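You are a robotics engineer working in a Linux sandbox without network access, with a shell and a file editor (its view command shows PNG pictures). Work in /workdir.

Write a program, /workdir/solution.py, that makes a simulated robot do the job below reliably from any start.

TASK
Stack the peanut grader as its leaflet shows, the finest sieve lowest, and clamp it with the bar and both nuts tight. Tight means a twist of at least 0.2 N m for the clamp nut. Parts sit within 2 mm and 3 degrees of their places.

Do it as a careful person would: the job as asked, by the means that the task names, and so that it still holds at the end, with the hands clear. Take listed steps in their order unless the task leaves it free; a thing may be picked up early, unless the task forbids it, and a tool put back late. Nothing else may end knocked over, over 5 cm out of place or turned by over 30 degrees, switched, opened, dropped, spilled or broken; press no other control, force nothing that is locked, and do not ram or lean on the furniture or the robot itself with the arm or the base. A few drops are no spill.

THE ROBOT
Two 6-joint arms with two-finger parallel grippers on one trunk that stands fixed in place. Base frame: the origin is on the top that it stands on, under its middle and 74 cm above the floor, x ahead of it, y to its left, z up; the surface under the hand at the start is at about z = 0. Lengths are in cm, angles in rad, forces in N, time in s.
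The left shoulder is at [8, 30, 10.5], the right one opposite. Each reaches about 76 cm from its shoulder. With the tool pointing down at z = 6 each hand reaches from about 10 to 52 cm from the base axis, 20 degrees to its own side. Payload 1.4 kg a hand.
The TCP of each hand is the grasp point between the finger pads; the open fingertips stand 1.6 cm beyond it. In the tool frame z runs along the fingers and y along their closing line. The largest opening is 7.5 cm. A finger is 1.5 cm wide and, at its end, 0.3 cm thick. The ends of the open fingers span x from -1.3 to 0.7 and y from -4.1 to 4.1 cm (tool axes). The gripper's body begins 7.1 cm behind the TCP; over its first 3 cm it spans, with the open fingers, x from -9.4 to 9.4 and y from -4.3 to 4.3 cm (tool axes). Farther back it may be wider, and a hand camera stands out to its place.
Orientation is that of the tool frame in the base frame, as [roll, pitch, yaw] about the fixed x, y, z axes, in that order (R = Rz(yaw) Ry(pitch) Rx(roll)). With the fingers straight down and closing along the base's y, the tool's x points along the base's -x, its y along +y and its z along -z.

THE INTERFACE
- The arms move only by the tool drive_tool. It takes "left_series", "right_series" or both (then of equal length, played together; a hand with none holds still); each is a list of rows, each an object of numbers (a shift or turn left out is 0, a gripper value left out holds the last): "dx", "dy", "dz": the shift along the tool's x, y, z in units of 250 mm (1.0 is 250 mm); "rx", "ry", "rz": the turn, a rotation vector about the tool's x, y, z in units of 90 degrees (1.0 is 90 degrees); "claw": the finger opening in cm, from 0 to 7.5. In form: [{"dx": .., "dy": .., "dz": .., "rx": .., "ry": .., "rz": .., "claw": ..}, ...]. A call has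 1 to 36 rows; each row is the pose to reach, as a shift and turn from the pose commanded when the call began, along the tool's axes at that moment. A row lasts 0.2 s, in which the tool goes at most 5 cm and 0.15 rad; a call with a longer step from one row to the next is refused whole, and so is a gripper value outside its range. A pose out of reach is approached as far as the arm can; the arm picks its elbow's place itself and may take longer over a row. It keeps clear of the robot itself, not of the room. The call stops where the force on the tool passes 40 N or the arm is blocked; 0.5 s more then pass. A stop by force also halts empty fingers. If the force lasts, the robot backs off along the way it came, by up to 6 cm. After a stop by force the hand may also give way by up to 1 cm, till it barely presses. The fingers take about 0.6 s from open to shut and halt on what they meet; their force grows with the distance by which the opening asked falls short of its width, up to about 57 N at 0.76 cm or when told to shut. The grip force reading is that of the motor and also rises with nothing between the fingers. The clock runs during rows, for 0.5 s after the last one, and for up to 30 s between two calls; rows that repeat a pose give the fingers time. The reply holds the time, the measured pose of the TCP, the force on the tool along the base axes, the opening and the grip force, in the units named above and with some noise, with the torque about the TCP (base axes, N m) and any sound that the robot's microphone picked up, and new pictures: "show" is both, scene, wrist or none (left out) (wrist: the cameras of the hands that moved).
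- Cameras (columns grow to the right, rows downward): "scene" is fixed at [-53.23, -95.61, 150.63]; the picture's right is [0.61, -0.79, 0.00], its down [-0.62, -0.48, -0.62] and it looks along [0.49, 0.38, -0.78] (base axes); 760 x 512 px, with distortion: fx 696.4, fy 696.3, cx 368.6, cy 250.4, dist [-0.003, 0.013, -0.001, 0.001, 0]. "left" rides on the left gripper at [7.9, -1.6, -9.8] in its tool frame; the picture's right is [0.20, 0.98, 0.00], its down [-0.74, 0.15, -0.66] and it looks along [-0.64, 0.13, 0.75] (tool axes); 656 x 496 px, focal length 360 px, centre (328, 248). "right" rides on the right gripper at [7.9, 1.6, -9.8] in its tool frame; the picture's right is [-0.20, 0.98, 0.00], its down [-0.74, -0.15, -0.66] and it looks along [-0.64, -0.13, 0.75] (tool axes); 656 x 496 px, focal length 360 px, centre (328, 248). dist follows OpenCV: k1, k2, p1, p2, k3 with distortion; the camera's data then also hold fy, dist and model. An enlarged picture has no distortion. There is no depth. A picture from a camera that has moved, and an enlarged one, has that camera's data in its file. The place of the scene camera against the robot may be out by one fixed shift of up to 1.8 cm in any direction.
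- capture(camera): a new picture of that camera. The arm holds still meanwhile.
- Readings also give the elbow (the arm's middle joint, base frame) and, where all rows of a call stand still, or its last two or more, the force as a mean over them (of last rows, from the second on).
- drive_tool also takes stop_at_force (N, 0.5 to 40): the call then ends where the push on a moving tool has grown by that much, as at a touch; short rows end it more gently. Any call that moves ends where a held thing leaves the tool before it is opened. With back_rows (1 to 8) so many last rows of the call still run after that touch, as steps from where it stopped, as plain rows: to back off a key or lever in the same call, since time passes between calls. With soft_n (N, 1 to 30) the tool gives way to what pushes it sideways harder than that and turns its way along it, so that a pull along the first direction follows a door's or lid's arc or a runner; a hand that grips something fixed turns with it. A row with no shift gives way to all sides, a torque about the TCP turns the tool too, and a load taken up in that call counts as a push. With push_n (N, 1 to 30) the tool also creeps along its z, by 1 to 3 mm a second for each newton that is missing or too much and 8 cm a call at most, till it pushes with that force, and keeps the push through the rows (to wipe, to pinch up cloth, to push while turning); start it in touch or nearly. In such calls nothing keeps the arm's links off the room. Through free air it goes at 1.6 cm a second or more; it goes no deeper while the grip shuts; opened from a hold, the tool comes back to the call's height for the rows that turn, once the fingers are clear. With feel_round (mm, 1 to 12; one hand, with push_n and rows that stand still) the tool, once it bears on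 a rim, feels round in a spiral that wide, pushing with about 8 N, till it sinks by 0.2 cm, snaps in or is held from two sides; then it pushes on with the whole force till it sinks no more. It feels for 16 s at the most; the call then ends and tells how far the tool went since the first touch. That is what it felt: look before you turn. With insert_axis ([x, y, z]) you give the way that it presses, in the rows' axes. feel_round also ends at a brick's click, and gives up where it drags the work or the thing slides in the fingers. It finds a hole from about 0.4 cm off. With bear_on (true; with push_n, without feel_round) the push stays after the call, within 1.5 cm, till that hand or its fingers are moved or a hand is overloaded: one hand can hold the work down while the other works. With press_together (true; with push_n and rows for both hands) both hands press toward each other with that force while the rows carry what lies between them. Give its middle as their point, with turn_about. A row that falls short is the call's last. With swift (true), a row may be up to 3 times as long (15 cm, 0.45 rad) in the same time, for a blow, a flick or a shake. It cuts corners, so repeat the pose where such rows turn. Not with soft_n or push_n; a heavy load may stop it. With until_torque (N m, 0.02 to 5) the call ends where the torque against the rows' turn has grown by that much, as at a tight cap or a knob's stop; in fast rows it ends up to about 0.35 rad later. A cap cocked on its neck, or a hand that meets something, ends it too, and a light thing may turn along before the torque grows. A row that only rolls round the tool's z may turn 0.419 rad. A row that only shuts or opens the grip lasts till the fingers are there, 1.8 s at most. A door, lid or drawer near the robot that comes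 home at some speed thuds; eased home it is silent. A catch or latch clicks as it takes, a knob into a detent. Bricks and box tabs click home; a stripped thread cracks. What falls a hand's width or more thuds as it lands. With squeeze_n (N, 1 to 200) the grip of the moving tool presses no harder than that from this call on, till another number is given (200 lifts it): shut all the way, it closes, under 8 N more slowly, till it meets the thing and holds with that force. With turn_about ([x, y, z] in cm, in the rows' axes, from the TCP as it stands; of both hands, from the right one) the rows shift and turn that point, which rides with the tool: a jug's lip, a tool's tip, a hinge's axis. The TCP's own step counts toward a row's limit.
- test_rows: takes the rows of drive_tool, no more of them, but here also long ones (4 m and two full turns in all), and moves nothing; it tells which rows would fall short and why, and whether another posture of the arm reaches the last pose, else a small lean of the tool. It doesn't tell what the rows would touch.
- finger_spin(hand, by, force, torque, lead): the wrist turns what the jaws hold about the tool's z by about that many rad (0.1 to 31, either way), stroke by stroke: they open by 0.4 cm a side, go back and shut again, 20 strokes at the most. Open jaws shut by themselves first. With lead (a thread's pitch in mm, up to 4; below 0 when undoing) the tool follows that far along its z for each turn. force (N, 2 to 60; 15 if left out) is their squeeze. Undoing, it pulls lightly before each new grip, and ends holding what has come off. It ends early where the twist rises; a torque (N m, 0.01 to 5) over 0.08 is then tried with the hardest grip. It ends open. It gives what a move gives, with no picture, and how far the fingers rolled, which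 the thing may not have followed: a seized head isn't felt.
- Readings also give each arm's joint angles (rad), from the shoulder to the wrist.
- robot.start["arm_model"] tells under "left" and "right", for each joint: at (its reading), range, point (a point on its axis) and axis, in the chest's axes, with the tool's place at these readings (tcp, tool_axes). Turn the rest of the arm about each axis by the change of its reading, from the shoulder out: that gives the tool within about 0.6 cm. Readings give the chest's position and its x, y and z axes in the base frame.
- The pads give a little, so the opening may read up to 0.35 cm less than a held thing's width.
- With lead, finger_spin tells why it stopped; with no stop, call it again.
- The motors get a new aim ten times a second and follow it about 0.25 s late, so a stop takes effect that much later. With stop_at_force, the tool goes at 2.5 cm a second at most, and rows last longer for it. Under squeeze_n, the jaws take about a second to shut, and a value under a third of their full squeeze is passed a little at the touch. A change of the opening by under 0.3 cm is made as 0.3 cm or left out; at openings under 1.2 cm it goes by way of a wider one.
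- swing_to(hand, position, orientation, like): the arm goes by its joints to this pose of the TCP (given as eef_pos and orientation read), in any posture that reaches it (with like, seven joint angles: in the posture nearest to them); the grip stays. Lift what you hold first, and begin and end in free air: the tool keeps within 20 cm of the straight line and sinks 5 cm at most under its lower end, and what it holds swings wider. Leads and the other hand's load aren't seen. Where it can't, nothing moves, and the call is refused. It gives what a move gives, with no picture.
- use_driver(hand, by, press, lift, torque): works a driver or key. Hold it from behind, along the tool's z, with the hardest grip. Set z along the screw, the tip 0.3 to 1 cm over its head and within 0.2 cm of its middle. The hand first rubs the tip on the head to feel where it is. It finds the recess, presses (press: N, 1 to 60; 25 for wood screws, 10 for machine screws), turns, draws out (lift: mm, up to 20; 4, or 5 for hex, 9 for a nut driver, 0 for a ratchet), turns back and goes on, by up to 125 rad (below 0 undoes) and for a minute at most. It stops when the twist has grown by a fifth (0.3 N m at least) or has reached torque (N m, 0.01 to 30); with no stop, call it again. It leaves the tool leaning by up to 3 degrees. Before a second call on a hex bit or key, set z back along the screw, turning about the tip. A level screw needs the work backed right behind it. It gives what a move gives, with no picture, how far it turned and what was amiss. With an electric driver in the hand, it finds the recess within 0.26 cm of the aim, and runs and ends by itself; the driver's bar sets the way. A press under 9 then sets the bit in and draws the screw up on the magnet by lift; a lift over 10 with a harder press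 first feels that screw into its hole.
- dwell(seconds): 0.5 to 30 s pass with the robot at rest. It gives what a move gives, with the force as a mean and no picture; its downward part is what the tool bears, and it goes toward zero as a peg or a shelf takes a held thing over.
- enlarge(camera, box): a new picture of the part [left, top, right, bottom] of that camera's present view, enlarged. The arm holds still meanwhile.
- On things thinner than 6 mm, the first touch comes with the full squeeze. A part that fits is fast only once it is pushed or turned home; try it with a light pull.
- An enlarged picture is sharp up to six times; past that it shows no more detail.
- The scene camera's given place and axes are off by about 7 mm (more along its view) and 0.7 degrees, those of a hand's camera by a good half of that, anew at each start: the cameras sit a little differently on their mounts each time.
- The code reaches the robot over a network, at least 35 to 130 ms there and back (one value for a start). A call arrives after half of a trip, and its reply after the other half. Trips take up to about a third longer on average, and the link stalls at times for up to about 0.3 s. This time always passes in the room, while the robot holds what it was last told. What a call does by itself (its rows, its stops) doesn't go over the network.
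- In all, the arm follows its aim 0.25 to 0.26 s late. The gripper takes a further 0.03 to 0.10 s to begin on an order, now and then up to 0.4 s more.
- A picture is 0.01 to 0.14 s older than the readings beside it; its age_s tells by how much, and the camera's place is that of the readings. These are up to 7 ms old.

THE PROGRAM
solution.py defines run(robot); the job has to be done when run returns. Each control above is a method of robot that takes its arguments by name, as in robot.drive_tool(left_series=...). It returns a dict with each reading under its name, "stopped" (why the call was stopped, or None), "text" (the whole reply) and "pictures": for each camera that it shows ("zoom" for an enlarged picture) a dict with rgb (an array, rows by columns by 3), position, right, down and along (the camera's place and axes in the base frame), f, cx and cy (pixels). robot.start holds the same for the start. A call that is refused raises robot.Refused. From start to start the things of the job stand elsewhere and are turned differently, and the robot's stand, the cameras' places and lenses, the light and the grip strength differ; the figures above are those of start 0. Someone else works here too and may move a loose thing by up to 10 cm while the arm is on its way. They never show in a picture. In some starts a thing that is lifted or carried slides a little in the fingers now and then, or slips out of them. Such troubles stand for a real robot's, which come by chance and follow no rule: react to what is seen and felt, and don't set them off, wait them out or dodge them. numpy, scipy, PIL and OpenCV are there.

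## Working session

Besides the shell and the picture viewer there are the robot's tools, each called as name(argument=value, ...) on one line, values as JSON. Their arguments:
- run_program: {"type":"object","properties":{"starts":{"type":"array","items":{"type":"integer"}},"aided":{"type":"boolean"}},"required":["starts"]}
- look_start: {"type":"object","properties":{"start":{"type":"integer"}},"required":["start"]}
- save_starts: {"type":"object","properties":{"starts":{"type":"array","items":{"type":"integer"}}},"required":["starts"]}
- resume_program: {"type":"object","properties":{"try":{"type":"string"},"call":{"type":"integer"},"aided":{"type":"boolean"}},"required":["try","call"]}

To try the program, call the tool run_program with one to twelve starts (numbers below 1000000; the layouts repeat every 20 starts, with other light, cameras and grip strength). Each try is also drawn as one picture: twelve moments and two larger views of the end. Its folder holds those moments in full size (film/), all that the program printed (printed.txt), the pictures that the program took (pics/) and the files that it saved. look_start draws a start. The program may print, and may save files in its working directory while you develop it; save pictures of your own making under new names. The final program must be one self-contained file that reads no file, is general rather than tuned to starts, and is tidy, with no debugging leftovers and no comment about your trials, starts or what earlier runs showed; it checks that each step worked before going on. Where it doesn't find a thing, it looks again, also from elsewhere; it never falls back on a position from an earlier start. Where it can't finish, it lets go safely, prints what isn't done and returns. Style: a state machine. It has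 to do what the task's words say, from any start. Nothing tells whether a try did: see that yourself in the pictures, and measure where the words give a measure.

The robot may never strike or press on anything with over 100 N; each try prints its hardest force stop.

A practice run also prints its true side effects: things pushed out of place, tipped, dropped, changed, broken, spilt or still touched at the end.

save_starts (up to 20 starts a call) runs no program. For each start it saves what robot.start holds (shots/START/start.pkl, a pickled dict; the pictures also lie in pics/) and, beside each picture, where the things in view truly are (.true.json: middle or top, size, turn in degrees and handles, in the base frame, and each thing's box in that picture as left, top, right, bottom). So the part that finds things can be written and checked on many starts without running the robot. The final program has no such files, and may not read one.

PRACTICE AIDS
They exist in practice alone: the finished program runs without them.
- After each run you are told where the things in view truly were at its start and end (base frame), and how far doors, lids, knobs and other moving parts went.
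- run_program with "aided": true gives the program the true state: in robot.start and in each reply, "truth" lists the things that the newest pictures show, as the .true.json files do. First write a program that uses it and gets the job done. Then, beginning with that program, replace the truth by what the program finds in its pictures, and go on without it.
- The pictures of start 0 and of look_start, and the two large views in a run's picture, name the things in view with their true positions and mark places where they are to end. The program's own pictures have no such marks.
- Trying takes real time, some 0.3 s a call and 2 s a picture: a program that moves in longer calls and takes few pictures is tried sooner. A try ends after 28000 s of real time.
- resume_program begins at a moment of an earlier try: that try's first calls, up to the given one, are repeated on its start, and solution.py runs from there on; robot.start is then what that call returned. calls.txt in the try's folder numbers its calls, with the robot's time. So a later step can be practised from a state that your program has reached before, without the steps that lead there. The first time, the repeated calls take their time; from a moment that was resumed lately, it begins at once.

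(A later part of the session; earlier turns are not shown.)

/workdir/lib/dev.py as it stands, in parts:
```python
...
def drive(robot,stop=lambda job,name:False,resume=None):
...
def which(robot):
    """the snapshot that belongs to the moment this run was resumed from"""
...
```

```bash
cd /workdir; cat lib/lidtrack.py; grep -h "^END" runs/03[6-9]*/printed.txt runs/040*/printed.txt | wc -l; for r in runs/03[5-9]* runs/040*; do e=$(grep -h "^END" $r/printed.txt); [ -n "$e" ] && echo "$(basename $r) $(echo $e | sed 's/\[ */[/g; s/ \+/ /g' | cut -c5-190)"; done
```

```text
import sys,glob,pickle,re; sys.path.insert(0,'/workdir/lib')
from dev import *
for run in sys.argv[1:]:
    d=glob.glob(f'/workdir/runs/{run}*')[0]; last=None; stand=None; print(run)
    states=[(int(n),s) for s,n in re.findall(r'^(\w+ [\w ]+) \[(\d+)\]',open(d+'/log.txt').read(),re.M)]
    for f in sorted(glob.glob(d+'/s[0-9]*.pkl'),key=lambda f:int(f.split('/s')[-1][:-4])):
        S=pickle.load(open(f,'rb'))
        if not S['truth']: continue
        L=from_truth(S['truth']); stand=L.get('stand',stand)
        if stand is None or 'lid' not in L or L['lid'][2,3]<15: continue
        now=(tuple(np.round(L['lid'][:2,3],2)),tuple(np.round(stand[:2,3],2)))
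        if now!=last: print('  ',S['call'],[s for n,s in states if n<S['call']][-1],apply(inverse(stand),L['lid'][:3,3]),np.array(now[0]),np.array(now[1]))
        last=now
30
036_start5 pan [-0. 0. 1.4] blu [-0.02 -0.1 4.2 ] gre [0.08 -0.11 6.9 ] yel [0.07 -0.21 9.7 ] red [0.17 -0.23 12.4 ] lid [0.18 -0.13 15.2 ] bar [-0.02 -0.1 18. ] fir [-6.99 -0.01 19.9 ] sec [6.99 0
037_start0 pan [-0.1 -0. 1.4] blu [-0. 0. 4.2] gre [0. -0.1 6.9] yel [0.01 -0.2 9.7 ] red [0.01 -0.2 12.4 ] lid [0.01 -0.3 15.2 ] bar [-0.09 -0.2 18. ] fir [-26.82 -17.15 -0. ] sec [15.3 0.13 -0. ]
037_start10 pan [-0.11 -0.09 1.4 ] blu [-0.11 -0.09 4.2 ] gre [-0.11 -0.09 6.9 ] yel [-0.11 -0.09 9.7 ] red [-0.01 -0.1 12.4 ] lid [-0.11 -0.09 15.2 ] bar [-1.64 -17.52 0. ] fir [-16.28 -6.63 -0. ] 
037_start11 pan [0. 0. 1.4] blu [15.1 -11.83 -0. ] gre [34.39 10.71 -0. ] yel [-17.1 -8.41 -0. ] red [-34.61 -14. -0. ] lid [27.19 -6.55 0. ] bar [-9.59 -19.24 -0.39] fir [-13.8 14.59 -0. ] sec [12.
037_start14 pan [0. 0. 1.4] blu [0. 0. 4.2] gre [0. 0. 6.9] yel [-0. 0.1 9.7] red [-0. 0.1 12.4] lid [0.1 0.1 15.2] bar [-0.1 0.1 18. ] fir [7. 0.04 19.2 ] sec [-7. -0.04 19.2 ]
037_start15 pan [-7.28 15.8 -0. ] blu [-33.96 33.55 -0. ] gre [23.78 -5.75 -0. ] yel [-31.31 5.03 -0. ] red [-20.47 14.13 -0. ] lid [5.26 -24.33 0. ] bar [-18.79 -5.89 0. ] fir [-14.38 22.45 -0. ] s
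037_start16 pan [0.1 -0.1 1.4] blu [0.1 -0.1 4.2] gre [0.1 -0.1 6.9] yel [0.2 -0.1 9.7] red [0.1 -0. 12.4] lid [0.1 -0. 15.2] bar [-0. 0. 18.] fir [-7. -0.08 19.2 ] sec [7. -0.02 19.2 ]
037_start2 pan [-0.1 0. 1.4] blu [-0.1 -0.1 4.2] gre [-0.1 -0.2 6.9] bar [0. -0.1 18. ] fir [-37.8 -0.1 -0. ] sec [17.3 0.7 -0. ]
037_start8 pan [0. 0. 1.4] blu [0.1 0. 4.2] gre [0. -0.1 6.9] yel [0. -0.1 9.7] red [-0.1 -0.1 12.4] lid [-0.1 -0. 15.2] bar [0.2 -0.1 18. ] fir [-18.39 4.88 -0. ] sec [16. -5.82 -0. ]
038_start0 pan [0.1 -0.1 1.4] blu [0.1 0. 4.2] gre [0.1 0. 6.9] yel [0.1 0.1 9.7] red [0.1 0. 12.4] lid [0.1 0. 15.2] bar [-0. 0. 18.] fir [7. 0.04 19.9 ] sec [-7. -0.04 19.9 ]
038_start10 pan [0.01 0.1 1.4 ] blu [-0. 0. 4.2] gre [-0.01 -0.1 6.9 ] yel [-0.01 -0.1 9.7 ] red [0.1 -0.01 12.4 ] lid [0.01 0.1 15.2 ] bar [0.41 0.06 18. ] fir [-16.17 -6.55 -0. ] sec [14.22 2.33 -
038_start11 pan [0. 0. 1.4] blu [0. 0. 4.2] gre [-0.1 0. 6.9] yel [-0.1 0. 9.7] red [-0.1 0. 12.4] lid [-0. -0.1 15.2] bar [0. 0.1 18. ] fir [-7. 0.04 19.9 ] sec [6.91 0.06 19.9 ]
038_start15 pan [0. 0. 1.4] blu [-0.06 -0.08 4.2 ] gre [-0.06 -0.08 6.9 ] yel [-0.06 -0.08 9.7 ] red [0. 0. 12.4] lid [0.06 0.08 15.2 ] bar [0.06 0.08 18. ] fir [-14.39 22.59 -0. ] sec [6.97 0.02 19
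038_start2 pan [0. -0.1 1.4] blu [0. 0. 4.2] gre [0. 0. 6.9] yel [0. 0. 9.7] red [0.1 0. 12.4] lid [0.1 0. 15.2] bar [-0.1 0. 18. ] fir [-7. 0. 19.9] sec [7. 0. 19.9]
038_start3 pan [-0.07 -0.07 1.4 ] blu [-0.07 -0.07 4.2 ] gre [-0.07 -0.07 6.9 ] yel [-0.07 -0.07 9.7 ] red [0.01 -0.14 12.4 ] lid [0.01 -0.14 15.2 ] bar [0.42 0.02 18. ] fir [-23.75 18.16 -0. ] sec
038_start8 pan [0. 0. 1.4] blu [0. 0. 4.2] gre [0. 0. 6.9] yel [0. -0.1 9.7] red [-0.1 -0.1 12.4] lid [0. 0. 15.2] bar [0. -0.2 18. ] fir [-18.39 4.88 -0. ] sec [16. -5.82 -0. ]
039_start50 pan [-0.1 0.01 1.4 ] blu [-0.01 -0.1 4.2 ] gre [-0.11 -0.09 6.9 ] yel [-0.1 0.01 9.7 ] red [-0.11 -0.09 12.4 ] lid [-0.1 0.01 15.2 ] bar [-0.01 -0.1 18. ] fir [-7.03 0.04 19.2 ] sec [7.0
039_start55 pan [-0.06 -0.08 1.4 ] blu [-0.06 -0.08 4.2 ] gre [0.08 -0.06 6.9 ] yel [0. 0. 9.7] red [-0.06 -0.08 12.4 ] lid [0.01 -0.14 15.2 ] bar [-0.06 -0.08 18. ] fir [-6.97 -0.02 19.2 ] sec [7.0
039_start58 pan [-0.1 -0.1 1.4] blu [-0.1 -0.1 4.2] gre [-0.1 -0.1 6.9] yel [-0.1 0. 9.7] red [0. -0.1 12.4] lid [0. 0. 15.2] bar [-0.2 0.1 18. ] fir [-29.2 -16.5 -0. ] sec [13.2 0.5 -0. ]
039_start63 pan [-0.01 0.14 1.4 ] blu [-0.07 0.07 4.2 ] gre [-0.07 0.07 6.9 ] yel [-0.07 0.07 9.7 ] red [-0.07 -0.07 12.4 ] lid [0. -0. 15.2] bar [0.39 -0.62 18. ] fir [-23.83 18.22 -0. ] sec [13.01
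039_start66 pan [0.01 -0.1 1.4 ] blu [0. 0. 4.2] gre [-0.1 -0.01 6.9 ] yel [-0.1 -0.01 9.7 ] red [-0.09 -0.11 12.4 ] lid [-0.09 -0.11 15.2 ] bar [-4.35 0.25 16.1 ] fir [-13.51 -5.44 -0. ] sec [28.93
039_start67 pan [0. -0.1 1.4] blu [0.1 -0.1 4.2] gre [0. 0. 6.9] yel [0. 0. 9.7] red [0. -0.1 12.4] lid [0. 0. 15.2] bar [0.1 -0.1 18. ] fir [7. -0.08 19.2 ] sec [-7. -0.02 19.2 ]
039_start68 pan [-0.1 -0.1 1.4] blu [0. -0.1 4.2] gre [0. -0.2 6.9] yel [0. -0.2 9.7] red [-0.09 -0.3 12.4 ] lid [-0.09 -0.3 15.2 ] bar [-0.1 -0.1 18. ] fir [-7. -0.02 19.2 ] sec [6.9 -0.08 19.2 ]
040_start60 pan [0.1 0. 1.4] blu [0.1 0. 4.2] gre [0.1 0. 6.9] yel [0.1 -0.1 9.7] red [0.1 0. 12.4] lid [0.1 0. 15.2] bar [-0.1 0.1 18. ] fir [-26.82 -17.15 -0. ] sec [15.3 0.13 -0. ]
040_start62 pan [0.1 0. 1.4] blu [0.2 0. 4.2] gre [0.2 0.1 6.9] yel [0.1 0.1 9.7] red [0.1 0.1 12.4] lid [0. 0.1 15.2] bar [-0.1 0.1 18. ] fir [17.3 0.7 -0. ]
040_start70 pan [-0.1 0.01 1.4 ] blu [-0.11 -0.09 4.2 ] gre [-0.1 0.01 6.9 ] yel [-0.1 0.01 9.7 ] red [-0. 0. 12.4] lid [-0. 0. 15.2] bar [-0.45 1.71 18.02] fir [-16.28 -6.63 -0. ] sec [14.21 2.23 -
040_start78 pan [-0.1 0. 1.4] blu [-0.1 -0.1 4.2] gre [-0.1 0. 6.9] yel [-0.1 -0.1 9.7] red [-0.1 0. 12.4] lid [-0.1 0. 15.2] bar [-0.1 -0.1 18. ] fir [-29.2 -16.5 -0. ] sec [13.2 0.5 -0. ]
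040_start83 pan [0.07 0.07 1.4 ] blu [0.07 0.07 4.2 ] gre [0.07 0.07 6.9 ] yel [0. 0. 9.7] red [-0.07 -0.07 12.4 ] lid [-0.07 -0.07 15.2 ] bar [0.07 0.07 18. ] fir [-23.75 18.16 -0. ] sec [13.09 -14
040_start86 pan [0. 0. 1.4] blu [-36.19 3.77 -0.18] gre [0.11 -0.09 6.9 ] yel [0.01 -0.1 4.2 ] red [-31.56 -22.12 -0. ] lid [39.42 -12.45 0. ] bar [-1.47 -31.02 -1.2 ] fir [-13.51 -5.44 -0. ] sec [2
040_start87 pan [0.1 -0.1 1.4] blu [0.1 -0.1 4.2] gre [0.1 -0.2 6.9] yel [0.1 -0.2 9.7] red [0. -0.1 12.4] lid [0. -0.1 15.2] bar [0. 0. 18.] fir [-14.97 -7.66 -0. ] sec [18.81 5.23 -0. ]
```

```bash
cd /workdir; python lib/lidtrack.py 040_start60 040_start62 040_start78 040_start83 040_start87 2>&1 | cut -c1-200 | head -90
```

```text
040_start60
   233 carry lid [  0.   -11.51  18.15] [ 24.2 -25.2] [ 35.7 -25.6]
   235 carry lid [ 0.07 -7.6  17.95] [ 28.1 -25.4] [ 35.7 -25.6]
   237 align lid [-0.1  -0.1  16.95] [ 35.6 -25.5] [ 35.7 -25.6]
   243 align lid [ 0.1   0.   16.35] [ 35.7 -25.7] [ 35.7 -25.6]
040_start62
   473 carry lid [  0.4  -11.6   18.15] [ 25.4 -15.4] [ 37. -15.]
   475 carry lid [-0.1  -7.6  17.65] [ 29.4 -14.9] [ 37. -15.]
   477 align lid [ 0.3  -0.1  16.75] [ 36.9 -15.3] [ 37. -15.]
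   484 align lid [ 0.1   0.2  16.25] [ 37.2 -15.1] [ 37. -15.]
   486 lower lid [ 0.2   0.   15.15] [ 37.  -15.2] [ 37. -15.]
   489 centre lid [ 0.    0.2  15.35] [ 37.2 -15. ] [ 37. -15.]
   493 inspect lid [ 0.    0.1  15.15] [ 37.1 -15. ] [ 37. -15.]
040_start78
   244 carry lid [ -0.   -11.5   18.45] [ 24.5 -20.3] [ 36.  -20.3]
   246 carry lid [-0.   -7.7  18.25] [ 28.3 -20.3] [ 36.  -20.3]
   248 align lid [ 0.   -0.2  16.95] [ 35.8 -20.3] [ 36.  -20.3]
   254 align lid [-0.1  -0.1  16.35] [ 35.9 -20.2] [ 36.  -20.3]
   256 lower lid [-0.1   0.   15.15] [ 36.  -20.2] [ 36.  -20.3]
040_start83
   285 carry lid [ -0.04 -11.4   18.45] [ 31.6 -21.8] [ 40.1 -14.2]
   287 carry lid [-0.04 -7.37 18.15] [ 34.6 -19.1] [ 40.1 -14.2]
   289 align lid [-0.07 -0.07 16.95] [ 40.  -14.2] [ 40.1 -14.2]
   296 align lid [-0.07  0.07 16.35] [ 40.1 -14.1] [ 40.1 -14.2]
   298 lower lid [-0.07 -0.07 15.15] [ 40.  -14.2] [ 40.1 -14.2]
040_start87
   255 carry lid [  0.21 -11.9   18.15] [30.1  1.1] [42.   1.1]
   257 carry lid [-0.06 -8.1  18.05] [33.9  1.3] [42.   1.1]
   259 align lid [ 0.11 -0.3  16.95] [41.7  1. ] [42.   1.1]
   266 align lid [ 0.   -0.2  16.05] [41.8  1.1] [42.   1.1]
   268 lower lid [ 0.1  -0.2  15.15] [41.8  1. ] [42.   1.1]
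   275 centre lid [ 0.   -0.1  15.55] [41.9  1.1] [42.   1.1]
```

```bash
cd /workdir; ls -la --time-style=full-iso runs/041_start101 runs/041_start118 | cut -c30-110; ls -la --time-style=full-iso runs/041_start101/pics | sed -n '4p;$p'; cat src/00_head.py; sed -n 1,60p src/30_world.py
```

```text
 4096 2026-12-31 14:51:30.709407648 +0000 .
 4096 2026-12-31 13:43:23.685235265 +0000 ..
22324 1970-01-01 00:00:00.000000000 +0000 calls.txt
 4096 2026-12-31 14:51:30.621407645 +0000 film
96496 1970-01-01 00:00:00.000000000 +0000 film.png
20480 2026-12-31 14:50:35.597296183 +0000 pics
   35 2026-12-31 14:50:41.849457625 +0000 printed.txt
25830 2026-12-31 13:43:23.693599273 +0000 solution.py



 4096 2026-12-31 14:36:03.689368548 +0000 .
 4096 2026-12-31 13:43:23.685235265 +0000 ..
17096 1970-01-01 00:00:00.000000000 +0000 calls.txt
 4096 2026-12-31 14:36:03.625368546 +0000 film
08536 1970-01-01 00:00:00.000000000 +0000 film.png
12288 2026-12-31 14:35:21.176643019 +0000 pics
   35 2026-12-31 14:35:26.805366993 +0000 printed.txt
25830 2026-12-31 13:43:23.357016372 +0000 solution.py
-rw-r--r-- 1 agent agent    195 1970-01-01 00:00:00.000000000 +0000 000_left.json
-rw-r--r-- 1 agent agent 390140 1970-01-01 00:00:00.000000000 +0000 993_right.png
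"""Stack the peanut grader and clamp it with its bar and two nuts.

The hand cameras calibrate the arms against the stand. Each part is then found, gripped, measured in
the hand, set down under visual control and checked. Lengths are in cm and angles in rad.
"""
from dataclasses import dataclass, field, replace

import cv2
import numpy as np
from scipy.spatial.transform import Rotation

RANDOM = np.random.default_rng(1)
DEG = np.pi / 180


class Trouble(Exception):
    """A step did not work out; the state machine decides what to do about it."""
# ---------------------------------------------------------------------------------------------------
# What stands where, and how the hands get about in it

ROOMY = 4.0
CLUTTER = BOARD_TOP + RING_HEIGHT
CEILING = 58.0
MAST = [Tube(0, 6.0, 0, 9), Tube(0, 4.0, 0, 80)]
ARM_FOOT = [Box(4.5, 10.0, 0, 1.2)]
ARM_COLUMN = [Tube(0, 6.8, 0, 16)]
LEAFLET = [Box(23.0, 1.0, 0, 33.0)]
LEAFLET_SLOPE = 33 * DEG
WORK_MIDDLE, WORK_HALF = np.array([33.0, -7.0]), np.array([27.0, 56.0])
UNKNOWN = [Box(14.0, 70.0, 0, BOARD_TOP + POST_TOP)]


@dataclass
class Load:
    """A thing in the hand, with its pose in the tool's frame."""
    name: str
    frame: np.ndarray
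    measured: bool = False


@dataclass
class World:
    arms: dict = field(default_factory=dict)
    things: dict = field(default_factory=dict)
    built: list = field(default_factory=list)
    empty_places: list = field(default_factory=list)

    def supposing(self, name, frame):
        """The world as it would be with a thing in another pose or, without one, gone."""
        things = {other: at for other, at in (self.things | {name: frame}).items() if at is not None}
        return replace(self, things=things)

    def leaflet(self):
        """The frame of the leaflet, were it to stand right behind the board."""
        board = self.things["board"]
        along = wrap(bearing(board[:3, 0]) + np.pi / 2, np.pi) - np.pi / 2
        return flat(*board[:2, 3], 0, along) @ pose(turn(0, -LEAFLET_SLOPE), [0, BOARD_HALF[1] + 1, 0])

    def is_open(self, name, frames):
        """Whether a part can lie in these poses: not in another thing's place, and not where a close look showed none."""
        shape, centres = SHAPES[name], centre_of(name, frames)
        along, behind, _ = np.moveaxis(apply(inverse(self.leaflet()), centres), -1, 0)
        free = (centres[..., 2] > -1) & ((behind < -2.8) | (np.abs(along) > LEAFLET[0].half_x))
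        known = [(other, centre_of(other, at)) for other, at in self.things.items() if other != name]
        for other, centre in known + self.empty_places:
            if SHAPES[other].height == shape.height and other in PARTS:
                free &= norm(centres - centre) > min(2.2, 0.45 * shape.radius + 0.9)
        for other, _ in known:
            solids, at = SHAPES[other].solids, self.things[other]
            on_top = (centres[..., 2] > at[2, 3] + shape.height / 2 + 0.5) | (other == "board")
            aside = distance(solids, at, centres * [1, 1, 0] + (at[2, 3] + 0.3) * UP) > 0.5 * shape.radius * shape.round
            free &= (on_top | aside) & (distance(solids, at, centres) > -0.3)
        return free

    def sinking(self, name):
        """How far a thing seems to be sunk into the board or the table, which is an error of sight."""
        balls = SHAPES[name].balls
```

```bash
cd /workdir; cp main.py final_041.py; cat > solution.py <<'E'
import sys; sys.path.insert(0,'/workdir/lib')
from dev import *
def run(robot):
    drive(robot,lambda job,name: job.troubles>8 or time.time()-T0>5400 or sum(job.setbacks.values())>16,which(robot))
E
cp solution.py dev_driver.py
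```

```text
(no output)
```

run_program(starts=[104,105,109,112,113,117,126], aided=true)

```text
start 104: the program ran to its end; ended at 1552 s after 766 calls; force stops 0; side effects: none; picture: runs/042_start104/film.png
truly, at the start (base frame, cm): grader stand middle [37.0, 0.0, 11.4], turned -90.0 degrees; catch pan middle [20.8, -17.5, 2.9], turned 94.0 degrees; blue sieve middle [51.4, 30.0, 2.9], turned -151.0 degrees; green sieve middle [49.5, -29.6, 2.9], turned -153.0 degrees; yellow sieve middle [21.8, 16.5, 2.9], turned 165.0 degrees; red sieve middle [36.0, 28.2, 2.9], turned -167.0 degrees; grader lid middle [26.7, -35.6, 2.6], turned 82.0 degrees; clamp bar middle [19.8, -4.2, 1.8], turned -43.0 degrees; clamp nut middle [21.9, 30.2, 1.9], turned 135.0 degrees; clamp nut middle [46.2, -16.4, 1.9], turned 38.0 degrees; peanut grader board middle [37.0, 0.0, 0.6], turned -90.0 degrees; peanut grader leaflet middle [64.2, 0.0, 13.3], turned -90.0 degrees
truly, at the end (base frame, cm): grader stand middle [37.0, 0.0, 11.4], turned -90.0 degrees; catch pan middle [37.0, 0.0, 4.3], turned 135.0 degrees; blue sieve middle [37.1, 0.0, 7.1], turned 152.0 degrees; green sieve middle [37.0, 0.0, 9.8], turned -91.0 degrees; yellow sieve middle [37.0, 0.0, 12.6], turned 150.0 degrees; red sieve middle [36.9, 0.0, 15.3], turned 122.0 degrees; grader lid middle [36.9, 0.0, 17.8], turned 143.0 degrees; clamp bar middle [37.0, 0.0, 19.8], turned 90.0 degrees; clamp nut middle [37.0, 7.0, 21.1], turned 48.0 degrees; clamp nut middle [37.0, -7.0, 21.1], turned 88.0 degrees
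The grader is stacked and clamped.
END pan [0.  0.  1.4] blu [0.  0.1 4.2] gre [0.  0.  6.9] yel [0.  0.  9.7] red [-0.  -0.1 12.4] lid [-0.  -0.1 15.2] bar [ 0.  0. 18.] fir [-7.   0.  19.2] sec [ 7.   0.  19.2]
built 9 tight 2 setbacks {'blue': 1, 'lid': 2} calls 766 t 1552.0 cpu 88

start 105: the program ran to its end; ended at 1525 s after 761 calls; force stops 0; side effects: none; picture: runs/042_start105/film.png
truly, at the start (base frame, cm): grader stand middle [42.2, 2.8, 11.4], turned -81.0 degrees; catch pan middle [22.9, -20.3, 2.9], turned 19.0 degrees; blue sieve middle [40.7, 30.0, 2.9], turned 161.0 degrees; green sieve middle [46.6, -31.8, 2.9], turned 175.0 degrees; yellow sieve middle [21.3, 18.4, 2.9], turned 89.0 degrees; red sieve middle [24.9, 31.9, 2.9], turned -100.0 degrees; grader lid middle [30.5, -38.0, 2.6], turned 29.0 degrees; clamp bar middle [21.7, -5.9, 1.8], turned -137.0 degrees; clamp nut middle [46.3, 15.9, 1.9], turned -179.0 degrees; clamp nut middle [37.9, -21.9, 1.9], turned 152.0 degrees; peanut grader board middle [33.4, -1.7, 0.6], turned -86.0 degrees; peanut grader leaflet middle [64.2, 0.0, 13.3], turned -90.0 degrees
truly, at the end (base frame, cm): grader stand middle [42.2, 2.8, 11.4], turned -81.0 degrees; catch pan middle [42.2, 2.9, 4.3], turned 63.0 degrees; blue sieve middle [42.1, 2.9, 7.1], turned 81.0 degrees; green sieve middle [42.1, 2.9, 9.8], turned -107.0 degrees; yellow sieve middle [42.0, 2.9, 12.6], turned 7.0 degrees; red sieve middle [42.0, 2.8, 15.3], turned 166.0 degrees; grader lid middle [41.9, 2.8, 17.8], turned 94.0 degrees; clamp bar middle [42.2, 2.9, 19.8], turned -81.0 degrees; clamp nut middle [41.1, 9.7, 21.1], turned -99.0 degrees; clamp nut middle [43.3, -4.1, 21.1], turned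 -165.0 degrees
The grader is stacked and clamped.
END pan [-0.1   0.02  1.4 ] blu [-0.11 -0.08  4.2 ] gre [-0.11 -0.08  6.9 ] yel [-0.13 -0.18  9.7 ] red [-0.03 -0.2  12.4 ] lid [-0.05 -0.3  15.2 ] bar [-0.1   0.02 18.  ] fir [-6.99 -0.01 19.2 ] sec [ 6.99  0.01 19.2 ]
built 9 tight 2 setbacks {'green': 1} calls 761 t 1524.9 cpu 84

start 109: the program ran to its end; ended at 1088 s after 361 calls; force stops 0; side effects: none; picture: runs/042_start109/film.png
truly, at the start (base frame, cm): grader stand middle [43.3, -3.4, 11.4], turned 5.0 degrees; catch pan middle [28.5, -17.0, 2.9], turned -90.0 degrees; blue sieve middle [45.0, 30.5, 2.9], turned -90.0 degrees; green sieve middle [50.2, -30.4, 2.9], turned 28.0 degrees; yellow sieve middle [32.1, 21.2, 2.9], turned -169.0 degrees; red sieve middle [30.8, 37.4, 2.9], turned -173.0 degrees; grader lid middle [29.4, -30.4, 2.6], turned 36.0 degrees; clamp bar middle [13.0, -9.5, 0.6], turned -87.0 degrees; clamp nut middle [54.7, 30.8, 1.3], turned 149.0 degrees; clamp nut middle [39.5, -23.7, 1.9], turned 9.0 degrees; peanut grader board middle [37.0, 0.0, 0.6], turned -90.0 degrees; peanut grader leaflet middle [64.2, 0.0, 13.3], turned -90.0 degrees
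truly, at the end (base frame, cm): grader stand middle [43.3, -3.4, 11.4], turned 5.0 degrees; catch pan middle [43.3, -3.4, 4.3], turned -91.0 degrees; blue sieve middle [50.6, 24.9, 2.9], turned -109.0 degrees; green sieve middle [50.2, -30.4, 2.9], turned 28.0 degrees; yellow sieve middle [32.1, 21.2, 2.9], turned -169.0 degrees; red sieve middle [30.8, 37.4, 2.9], turned -173.0 degrees; grader lid middle [29.4, -30.4, 2.6], turned 36.0 degrees; clamp bar middle [13.0, -9.5, 0.6], turned -87.0 degrees; clamp nut middle [54.7, 30.8, 1.3], turned 149.0 degrees; clamp nut middle [39.5, -23.7, 1.9], turned 9.0 degrees; peanut grader leaflet middle [64.2, 0.0, 13.3], turned -90.0 degrees; peanut grader board middle [37.0, 0.0, 0.6], turned -90.0 degrees
[49] calibrate: the right camera does not find the stand
[168] find: the blue is nowhere to be seen
[200] find: the blue is nowhere to be seen
[233] find: the blue is nowhere to be seen
[265] find: the blue is nowhere to be seen
[297] find: the blue is nowhere to be seen
[338] align: the stand is out of sight
[346] align: the stand is out of sight
[354] align: the stand is out of sight
END pan [-0.   0.   1.4] blu [ 9.74 27.56 -0.  ] gre [  4.52 -27.5   -0.  ] yel [-9.01 25.48 -0.  ] red [-8.9  41.73 -0.  ] lid [-16.2  -25.69   0.  ] bar [-30.72  -3.44  -1.2 ] fir [13.71 33.13 -0.2 ] sec [ -5.55 -19.89  -0.  ]
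built 1 tight 0 setbacks {'pan': 1} calls 361 t 1088.0 cpu 285

start 112: the program ran to its end; ended at 2165 s after 1175 calls; force stops 0; side effects: none; picture: runs/042_start112/film.png
truly, at the start (base frame, cm): grader stand middle [41.5, 6.8, 11.4], turned -177.0 degrees; catch pan middle [29.3, -19.5, 2.9], turned 16.0 degrees; blue sieve middle [47.6, 31.2, 2.9], turned 30.0 degrees; green sieve middle [46.9, -33.5, 2.9], turned -17.0 degrees; yellow sieve middle [23.0, 16.7, 2.9], turned -2.0 degrees; red sieve middle [25.2, 30.0, 2.9], turned -54.0 degrees; grader lid middle [28.8, -41.4, 2.2], turned 118.0 degrees; clamp bar middle [15.6, -0.4, 0.6], turned -99.0 degrees; clamp nut middle [34.3, 18.1, 1.9], turned -33.0 degrees; clamp nut middle [44.5, -23.0, 1.9], turned -146.0 degrees; peanut grader board middle [35.6, -0.8, 0.6], turned -90.0 degrees; peanut grader leaflet middle [64.4, -9.6, 13.3], turned -90.0 degrees
truly, at the end (base frame, cm): grader stand middle [41.7, 7.0, 11.4], turned -179.0 degrees; catch pan middle [41.7, 7.1, 4.3], turned 8.0 degrees; blue sieve middle [41.7, 7.1, 7.1], turned 5.0 degrees; green sieve middle [41.7, 7.2, 9.8], turned 10.0 degrees; yellow sieve middle [41.7, 7.2, 12.6], turned -47.0 degrees; red sieve middle [41.8, 7.3, 15.3], turned -43.0 degrees; grader lid middle [41.8, 7.3, 17.8], turned -130.0 degrees; clamp bar middle [41.7, 7.1, 19.8], turned 1.0 degrees; clamp nut middle [48.7, 7.2, 21.1], turned -44.0 degrees; clamp nut middle [34.7, 6.9, 21.1], turned -59.0 degrees
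[583] grasp: the second nut has moved
[635] start_nut: the second nut is not in the hand
[639] carry: the second nut is not in the hand
[643] carry: the second nut is not in the hand
The grader is stacked and clamped.
END pan [-0.  -0.1  1.4] blu [-0.  -0.1  4.2] gre [-0.  -0.2  6.9] yel [-0.  -0.2  9.7] red [-0.11 -0.3  12.4 ] lid [-0.11 -0.3  15.2 ] bar [-0.  -0.1 18. ] fir [-7.   -0.08 19.2 ] sec [ 7.   -0.02 19.2 ]
built 9 tight 2 setbacks {'yellow': 1, 'second nut': 2} calls 1175 t 2164.7 cpu 103

start 113: the program ran to its end; ended at 1891 s after 1019 calls; force stops 0; side effects: none; picture: runs/042_start113/film.png
truly, at the start (base frame, cm): grader stand middle [37.7, 1.9, 11.4], turned -5.0 degrees; catch pan middle [20.3, -15.6, 2.9], turned 24.0 degrees; blue sieve middle [41.9, 16.8, 2.9], turned 163.0 degrees; green sieve middle [42.8, -33.4, 2.9], turned -4.0 degrees; yellow sieve middle [25.5, 18.4, 2.9], turned -176.0 degrees; red sieve middle [42.5, 35.6, 2.9], turned 75.0 degrees; grader lid middle [27.2, -38.0, 2.4], turned 115.0 degrees; clamp bar middle [24.0, 1.0, 1.8], turned -89.0 degrees; clamp nut middle [54.3, 31.1, 1.4], turned 79.0 degrees; peanut grader board middle [36.5, 1.2, 0.6], turned -89.0 degrees; peanut grader leaflet middle [64.7, 2.7, 13.3], turned -90.0 degrees
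truly, at the end (base frame, cm): grader stand middle [37.7, 1.9, 11.4], turned -4.0 degrees; catch pan middle [37.6, 1.9, 4.3], turned -31.0 degrees; blue sieve middle [37.5, 1.9, 7.1], turned 165.0 degrees; green sieve middle [37.5, 1.9, 9.8], turned 39.0 degrees; yellow sieve middle [37.6, 1.9, 12.6], turned -151.0 degrees; red sieve middle [37.6, 1.9, 15.3], turned 35.0 degrees; grader lid middle [37.6, 1.9, 17.8], turned -116.0 degrees; clamp bar middle [37.7, 1.9, 19.8], turned -4.0 degrees; clamp nut middle [44.6, 1.3, 21.1], turned 171.0 degrees; clamp nut middle [30.7, 2.4, 21.1], turned 93.0 degrees
[696] grasp: the second nut has moved
The grader is stacked and clamped.
END pan [-0.1  -0.01  1.4 ] blu [-0.2  -0.01  4.2 ] gre [-0.2  -0.01  6.9 ] yel [-0.1  -0.01  9.7 ] red [-0.1  -0.01 12.4 ] lid [-0.1  -0.01 15.2 ] bar [ 0.  0. 18.] fir [ 6.93 -0.12 19.2 ] sec [-7.02  0.01 19.2 ]
built 9 tight 2 setbacks {'red': 3, 'second nut': 6} calls 1019 t 1891.3 cpu 119

start 117: the program ran to its end; ended at 1516 s after 785 calls; force stops 0; side effects: none; picture: runs/042_start117/film.png
truly, at the start (base frame, cm): grader stand middle [37.7, 0.1, 11.4], turned -159.0 degrees; catch pan middle [26.9, -15.9, 2.9], turned -88.0 degrees; blue sieve middle [48.8, 35.4, 2.9], turned -74.0 degrees; green sieve middle [41.5, -31.1, 2.9], turned 1.0 degrees; yellow sieve middle [23.9, 22.7, 2.9], turned -35.0 degrees; red sieve middle [35.3, 38.0, 2.9], turned 84.0 degrees; grader lid middle [24.6, -34.6, 2.6], turned -177.0 degrees; clamp bar middle [15.7, -12.2, 0.6], turned 85.0 degrees; clamp nut middle [44.8, 13.1, 1.9], turned 158.0 degrees; clamp nut middle [46.8, -15.2, 1.9], turned -3.0 degrees; peanut grader board middle [34.7, 1.5, 0.6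], turned -88.0 degrees; peanut grader leaflet middle [64.7, 0.3, 13.3], turned -89.0 degrees
truly, at the end (base frame, cm): grader stand middle [37.7, 0.1, 11.4], turned -159.0 degrees; catch pan middle [37.7, 0.1, 4.3], turned -89.0 degrees; blue sieve middle [37.7, 0.1, 7.1], turned -79.0 degrees; green sieve middle [37.7, 0.0, 9.8], turned 33.0 degrees; yellow sieve middle [37.7, 0.0, 12.6], turned -61.0 degrees; red sieve middle [37.7, 0.0, 15.3], turned 71.0 degrees; grader lid middle [37.7, 0.1, 17.8], turned -77.0 degrees; clamp bar middle [37.7, 0.1, 19.8], turned 21.0 degrees; clamp nut middle [31.2, -2.4, 21.1], turned -146.0 degrees; clamp nut middle [44.3, 2.6, 21.1], turned 78.0 degrees
The grader is stacked and clamped.
END pan [0.  0.  1.4] blu [0.  0.  4.2] gre [0.04 0.09 6.9 ] yel [0.04 0.09 9.7 ] red [ 0.04  0.09 12.4 ] lid [ 0.   0.  15.2] bar [ 0.  0. 18.] fir [ 6.96  0.   19.2 ] sec [-7.06  0.03 19.2 ]
built 9 tight 2 setbacks {} calls 785 t 1516.3 cpu 82

start 126: the program ran to its end; ended at 1600 s after 818 calls; force stops 0; side effects: none; picture: runs/042_start126/film.png
truly, at the start (base frame, cm): grader stand middle [44.4, 0.1, 11.4], turned -96.0 degrees; catch pan middle [28.5, -17.0, 2.9], turned -90.0 degrees; blue sieve middle [52.2, 35.7, 2.7], turned 166.0 degrees; green sieve middle [45.0, -26.3, 2.9], turned -74.0 degrees; yellow sieve middle [30.9, 7.7, 2.9], turned 90.0 degrees; red sieve middle [25.7, 33.8, 2.9], turned -157.0 degrees; grader lid middle [27.9, -37.8, 2.6], turned -116.0 degrees; clamp bar middle [13.7, 4.8, 0.6], turned -110.0 degrees; clamp nut middle [40.4, 14.1, 1.9], turned 169.0 degrees; clamp nut middle [31.2, -27.6, 1.9], turned 156.0 degrees; peanut grader board middle [37.0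, 0.0, 0.6], turned -90.0 degrees; peanut grader leaflet middle [64.7, -1.4, 13.3], turned -90.0 degrees
truly, at the end (base frame, cm): grader stand middle [44.4, 0.1, 11.4], turned -96.0 degrees; catch pan middle [44.4, 0.2, 4.3], turned -57.0 degrees; blue sieve middle [44.3, 0.2, 7.1], turned 91.0 degrees; green sieve middle [44.3, 0.2, 9.8], turned -23.0 degrees; yellow sieve middle [44.3, 0.1, 12.6], turned 55.0 degrees; red sieve middle [44.3, 0.1, 15.3], turned 132.0 degrees; grader lid middle [44.4, 0.2, 17.8], turned -132.0 degrees; clamp bar middle [44.4, 0.2, 19.8], turned 84.0 degrees; clamp nut middle [45.1, 7.1, 21.1], turned -138.0 degrees; clamp nut middle [43.7, -6.9, 21.1], turned -123.0 degrees
[352] let_down: the bar is not in the hand
[798] turn_nut: the fingers missed the second nut
The grader is stacked and clamped.
END pan [-0.1  -0.01  1.4 ] blu [-0.09 -0.11  4.2 ] gre [-0.09 -0.11  6.9 ] yel [ 0.01 -0.1   9.7 ] red [ 0.01 -0.1  12.4 ] lid [-0.1  -0.01 15.2 ] bar [-0.1  -0.01 18.  ] fir [-7.03 -0.04 19.2 ] sec [ 7.03  0.04 19.2 ]
built 9 tight 2 setbacks {'yellow': 1} calls 818 t 1600.3 cpu 96
```

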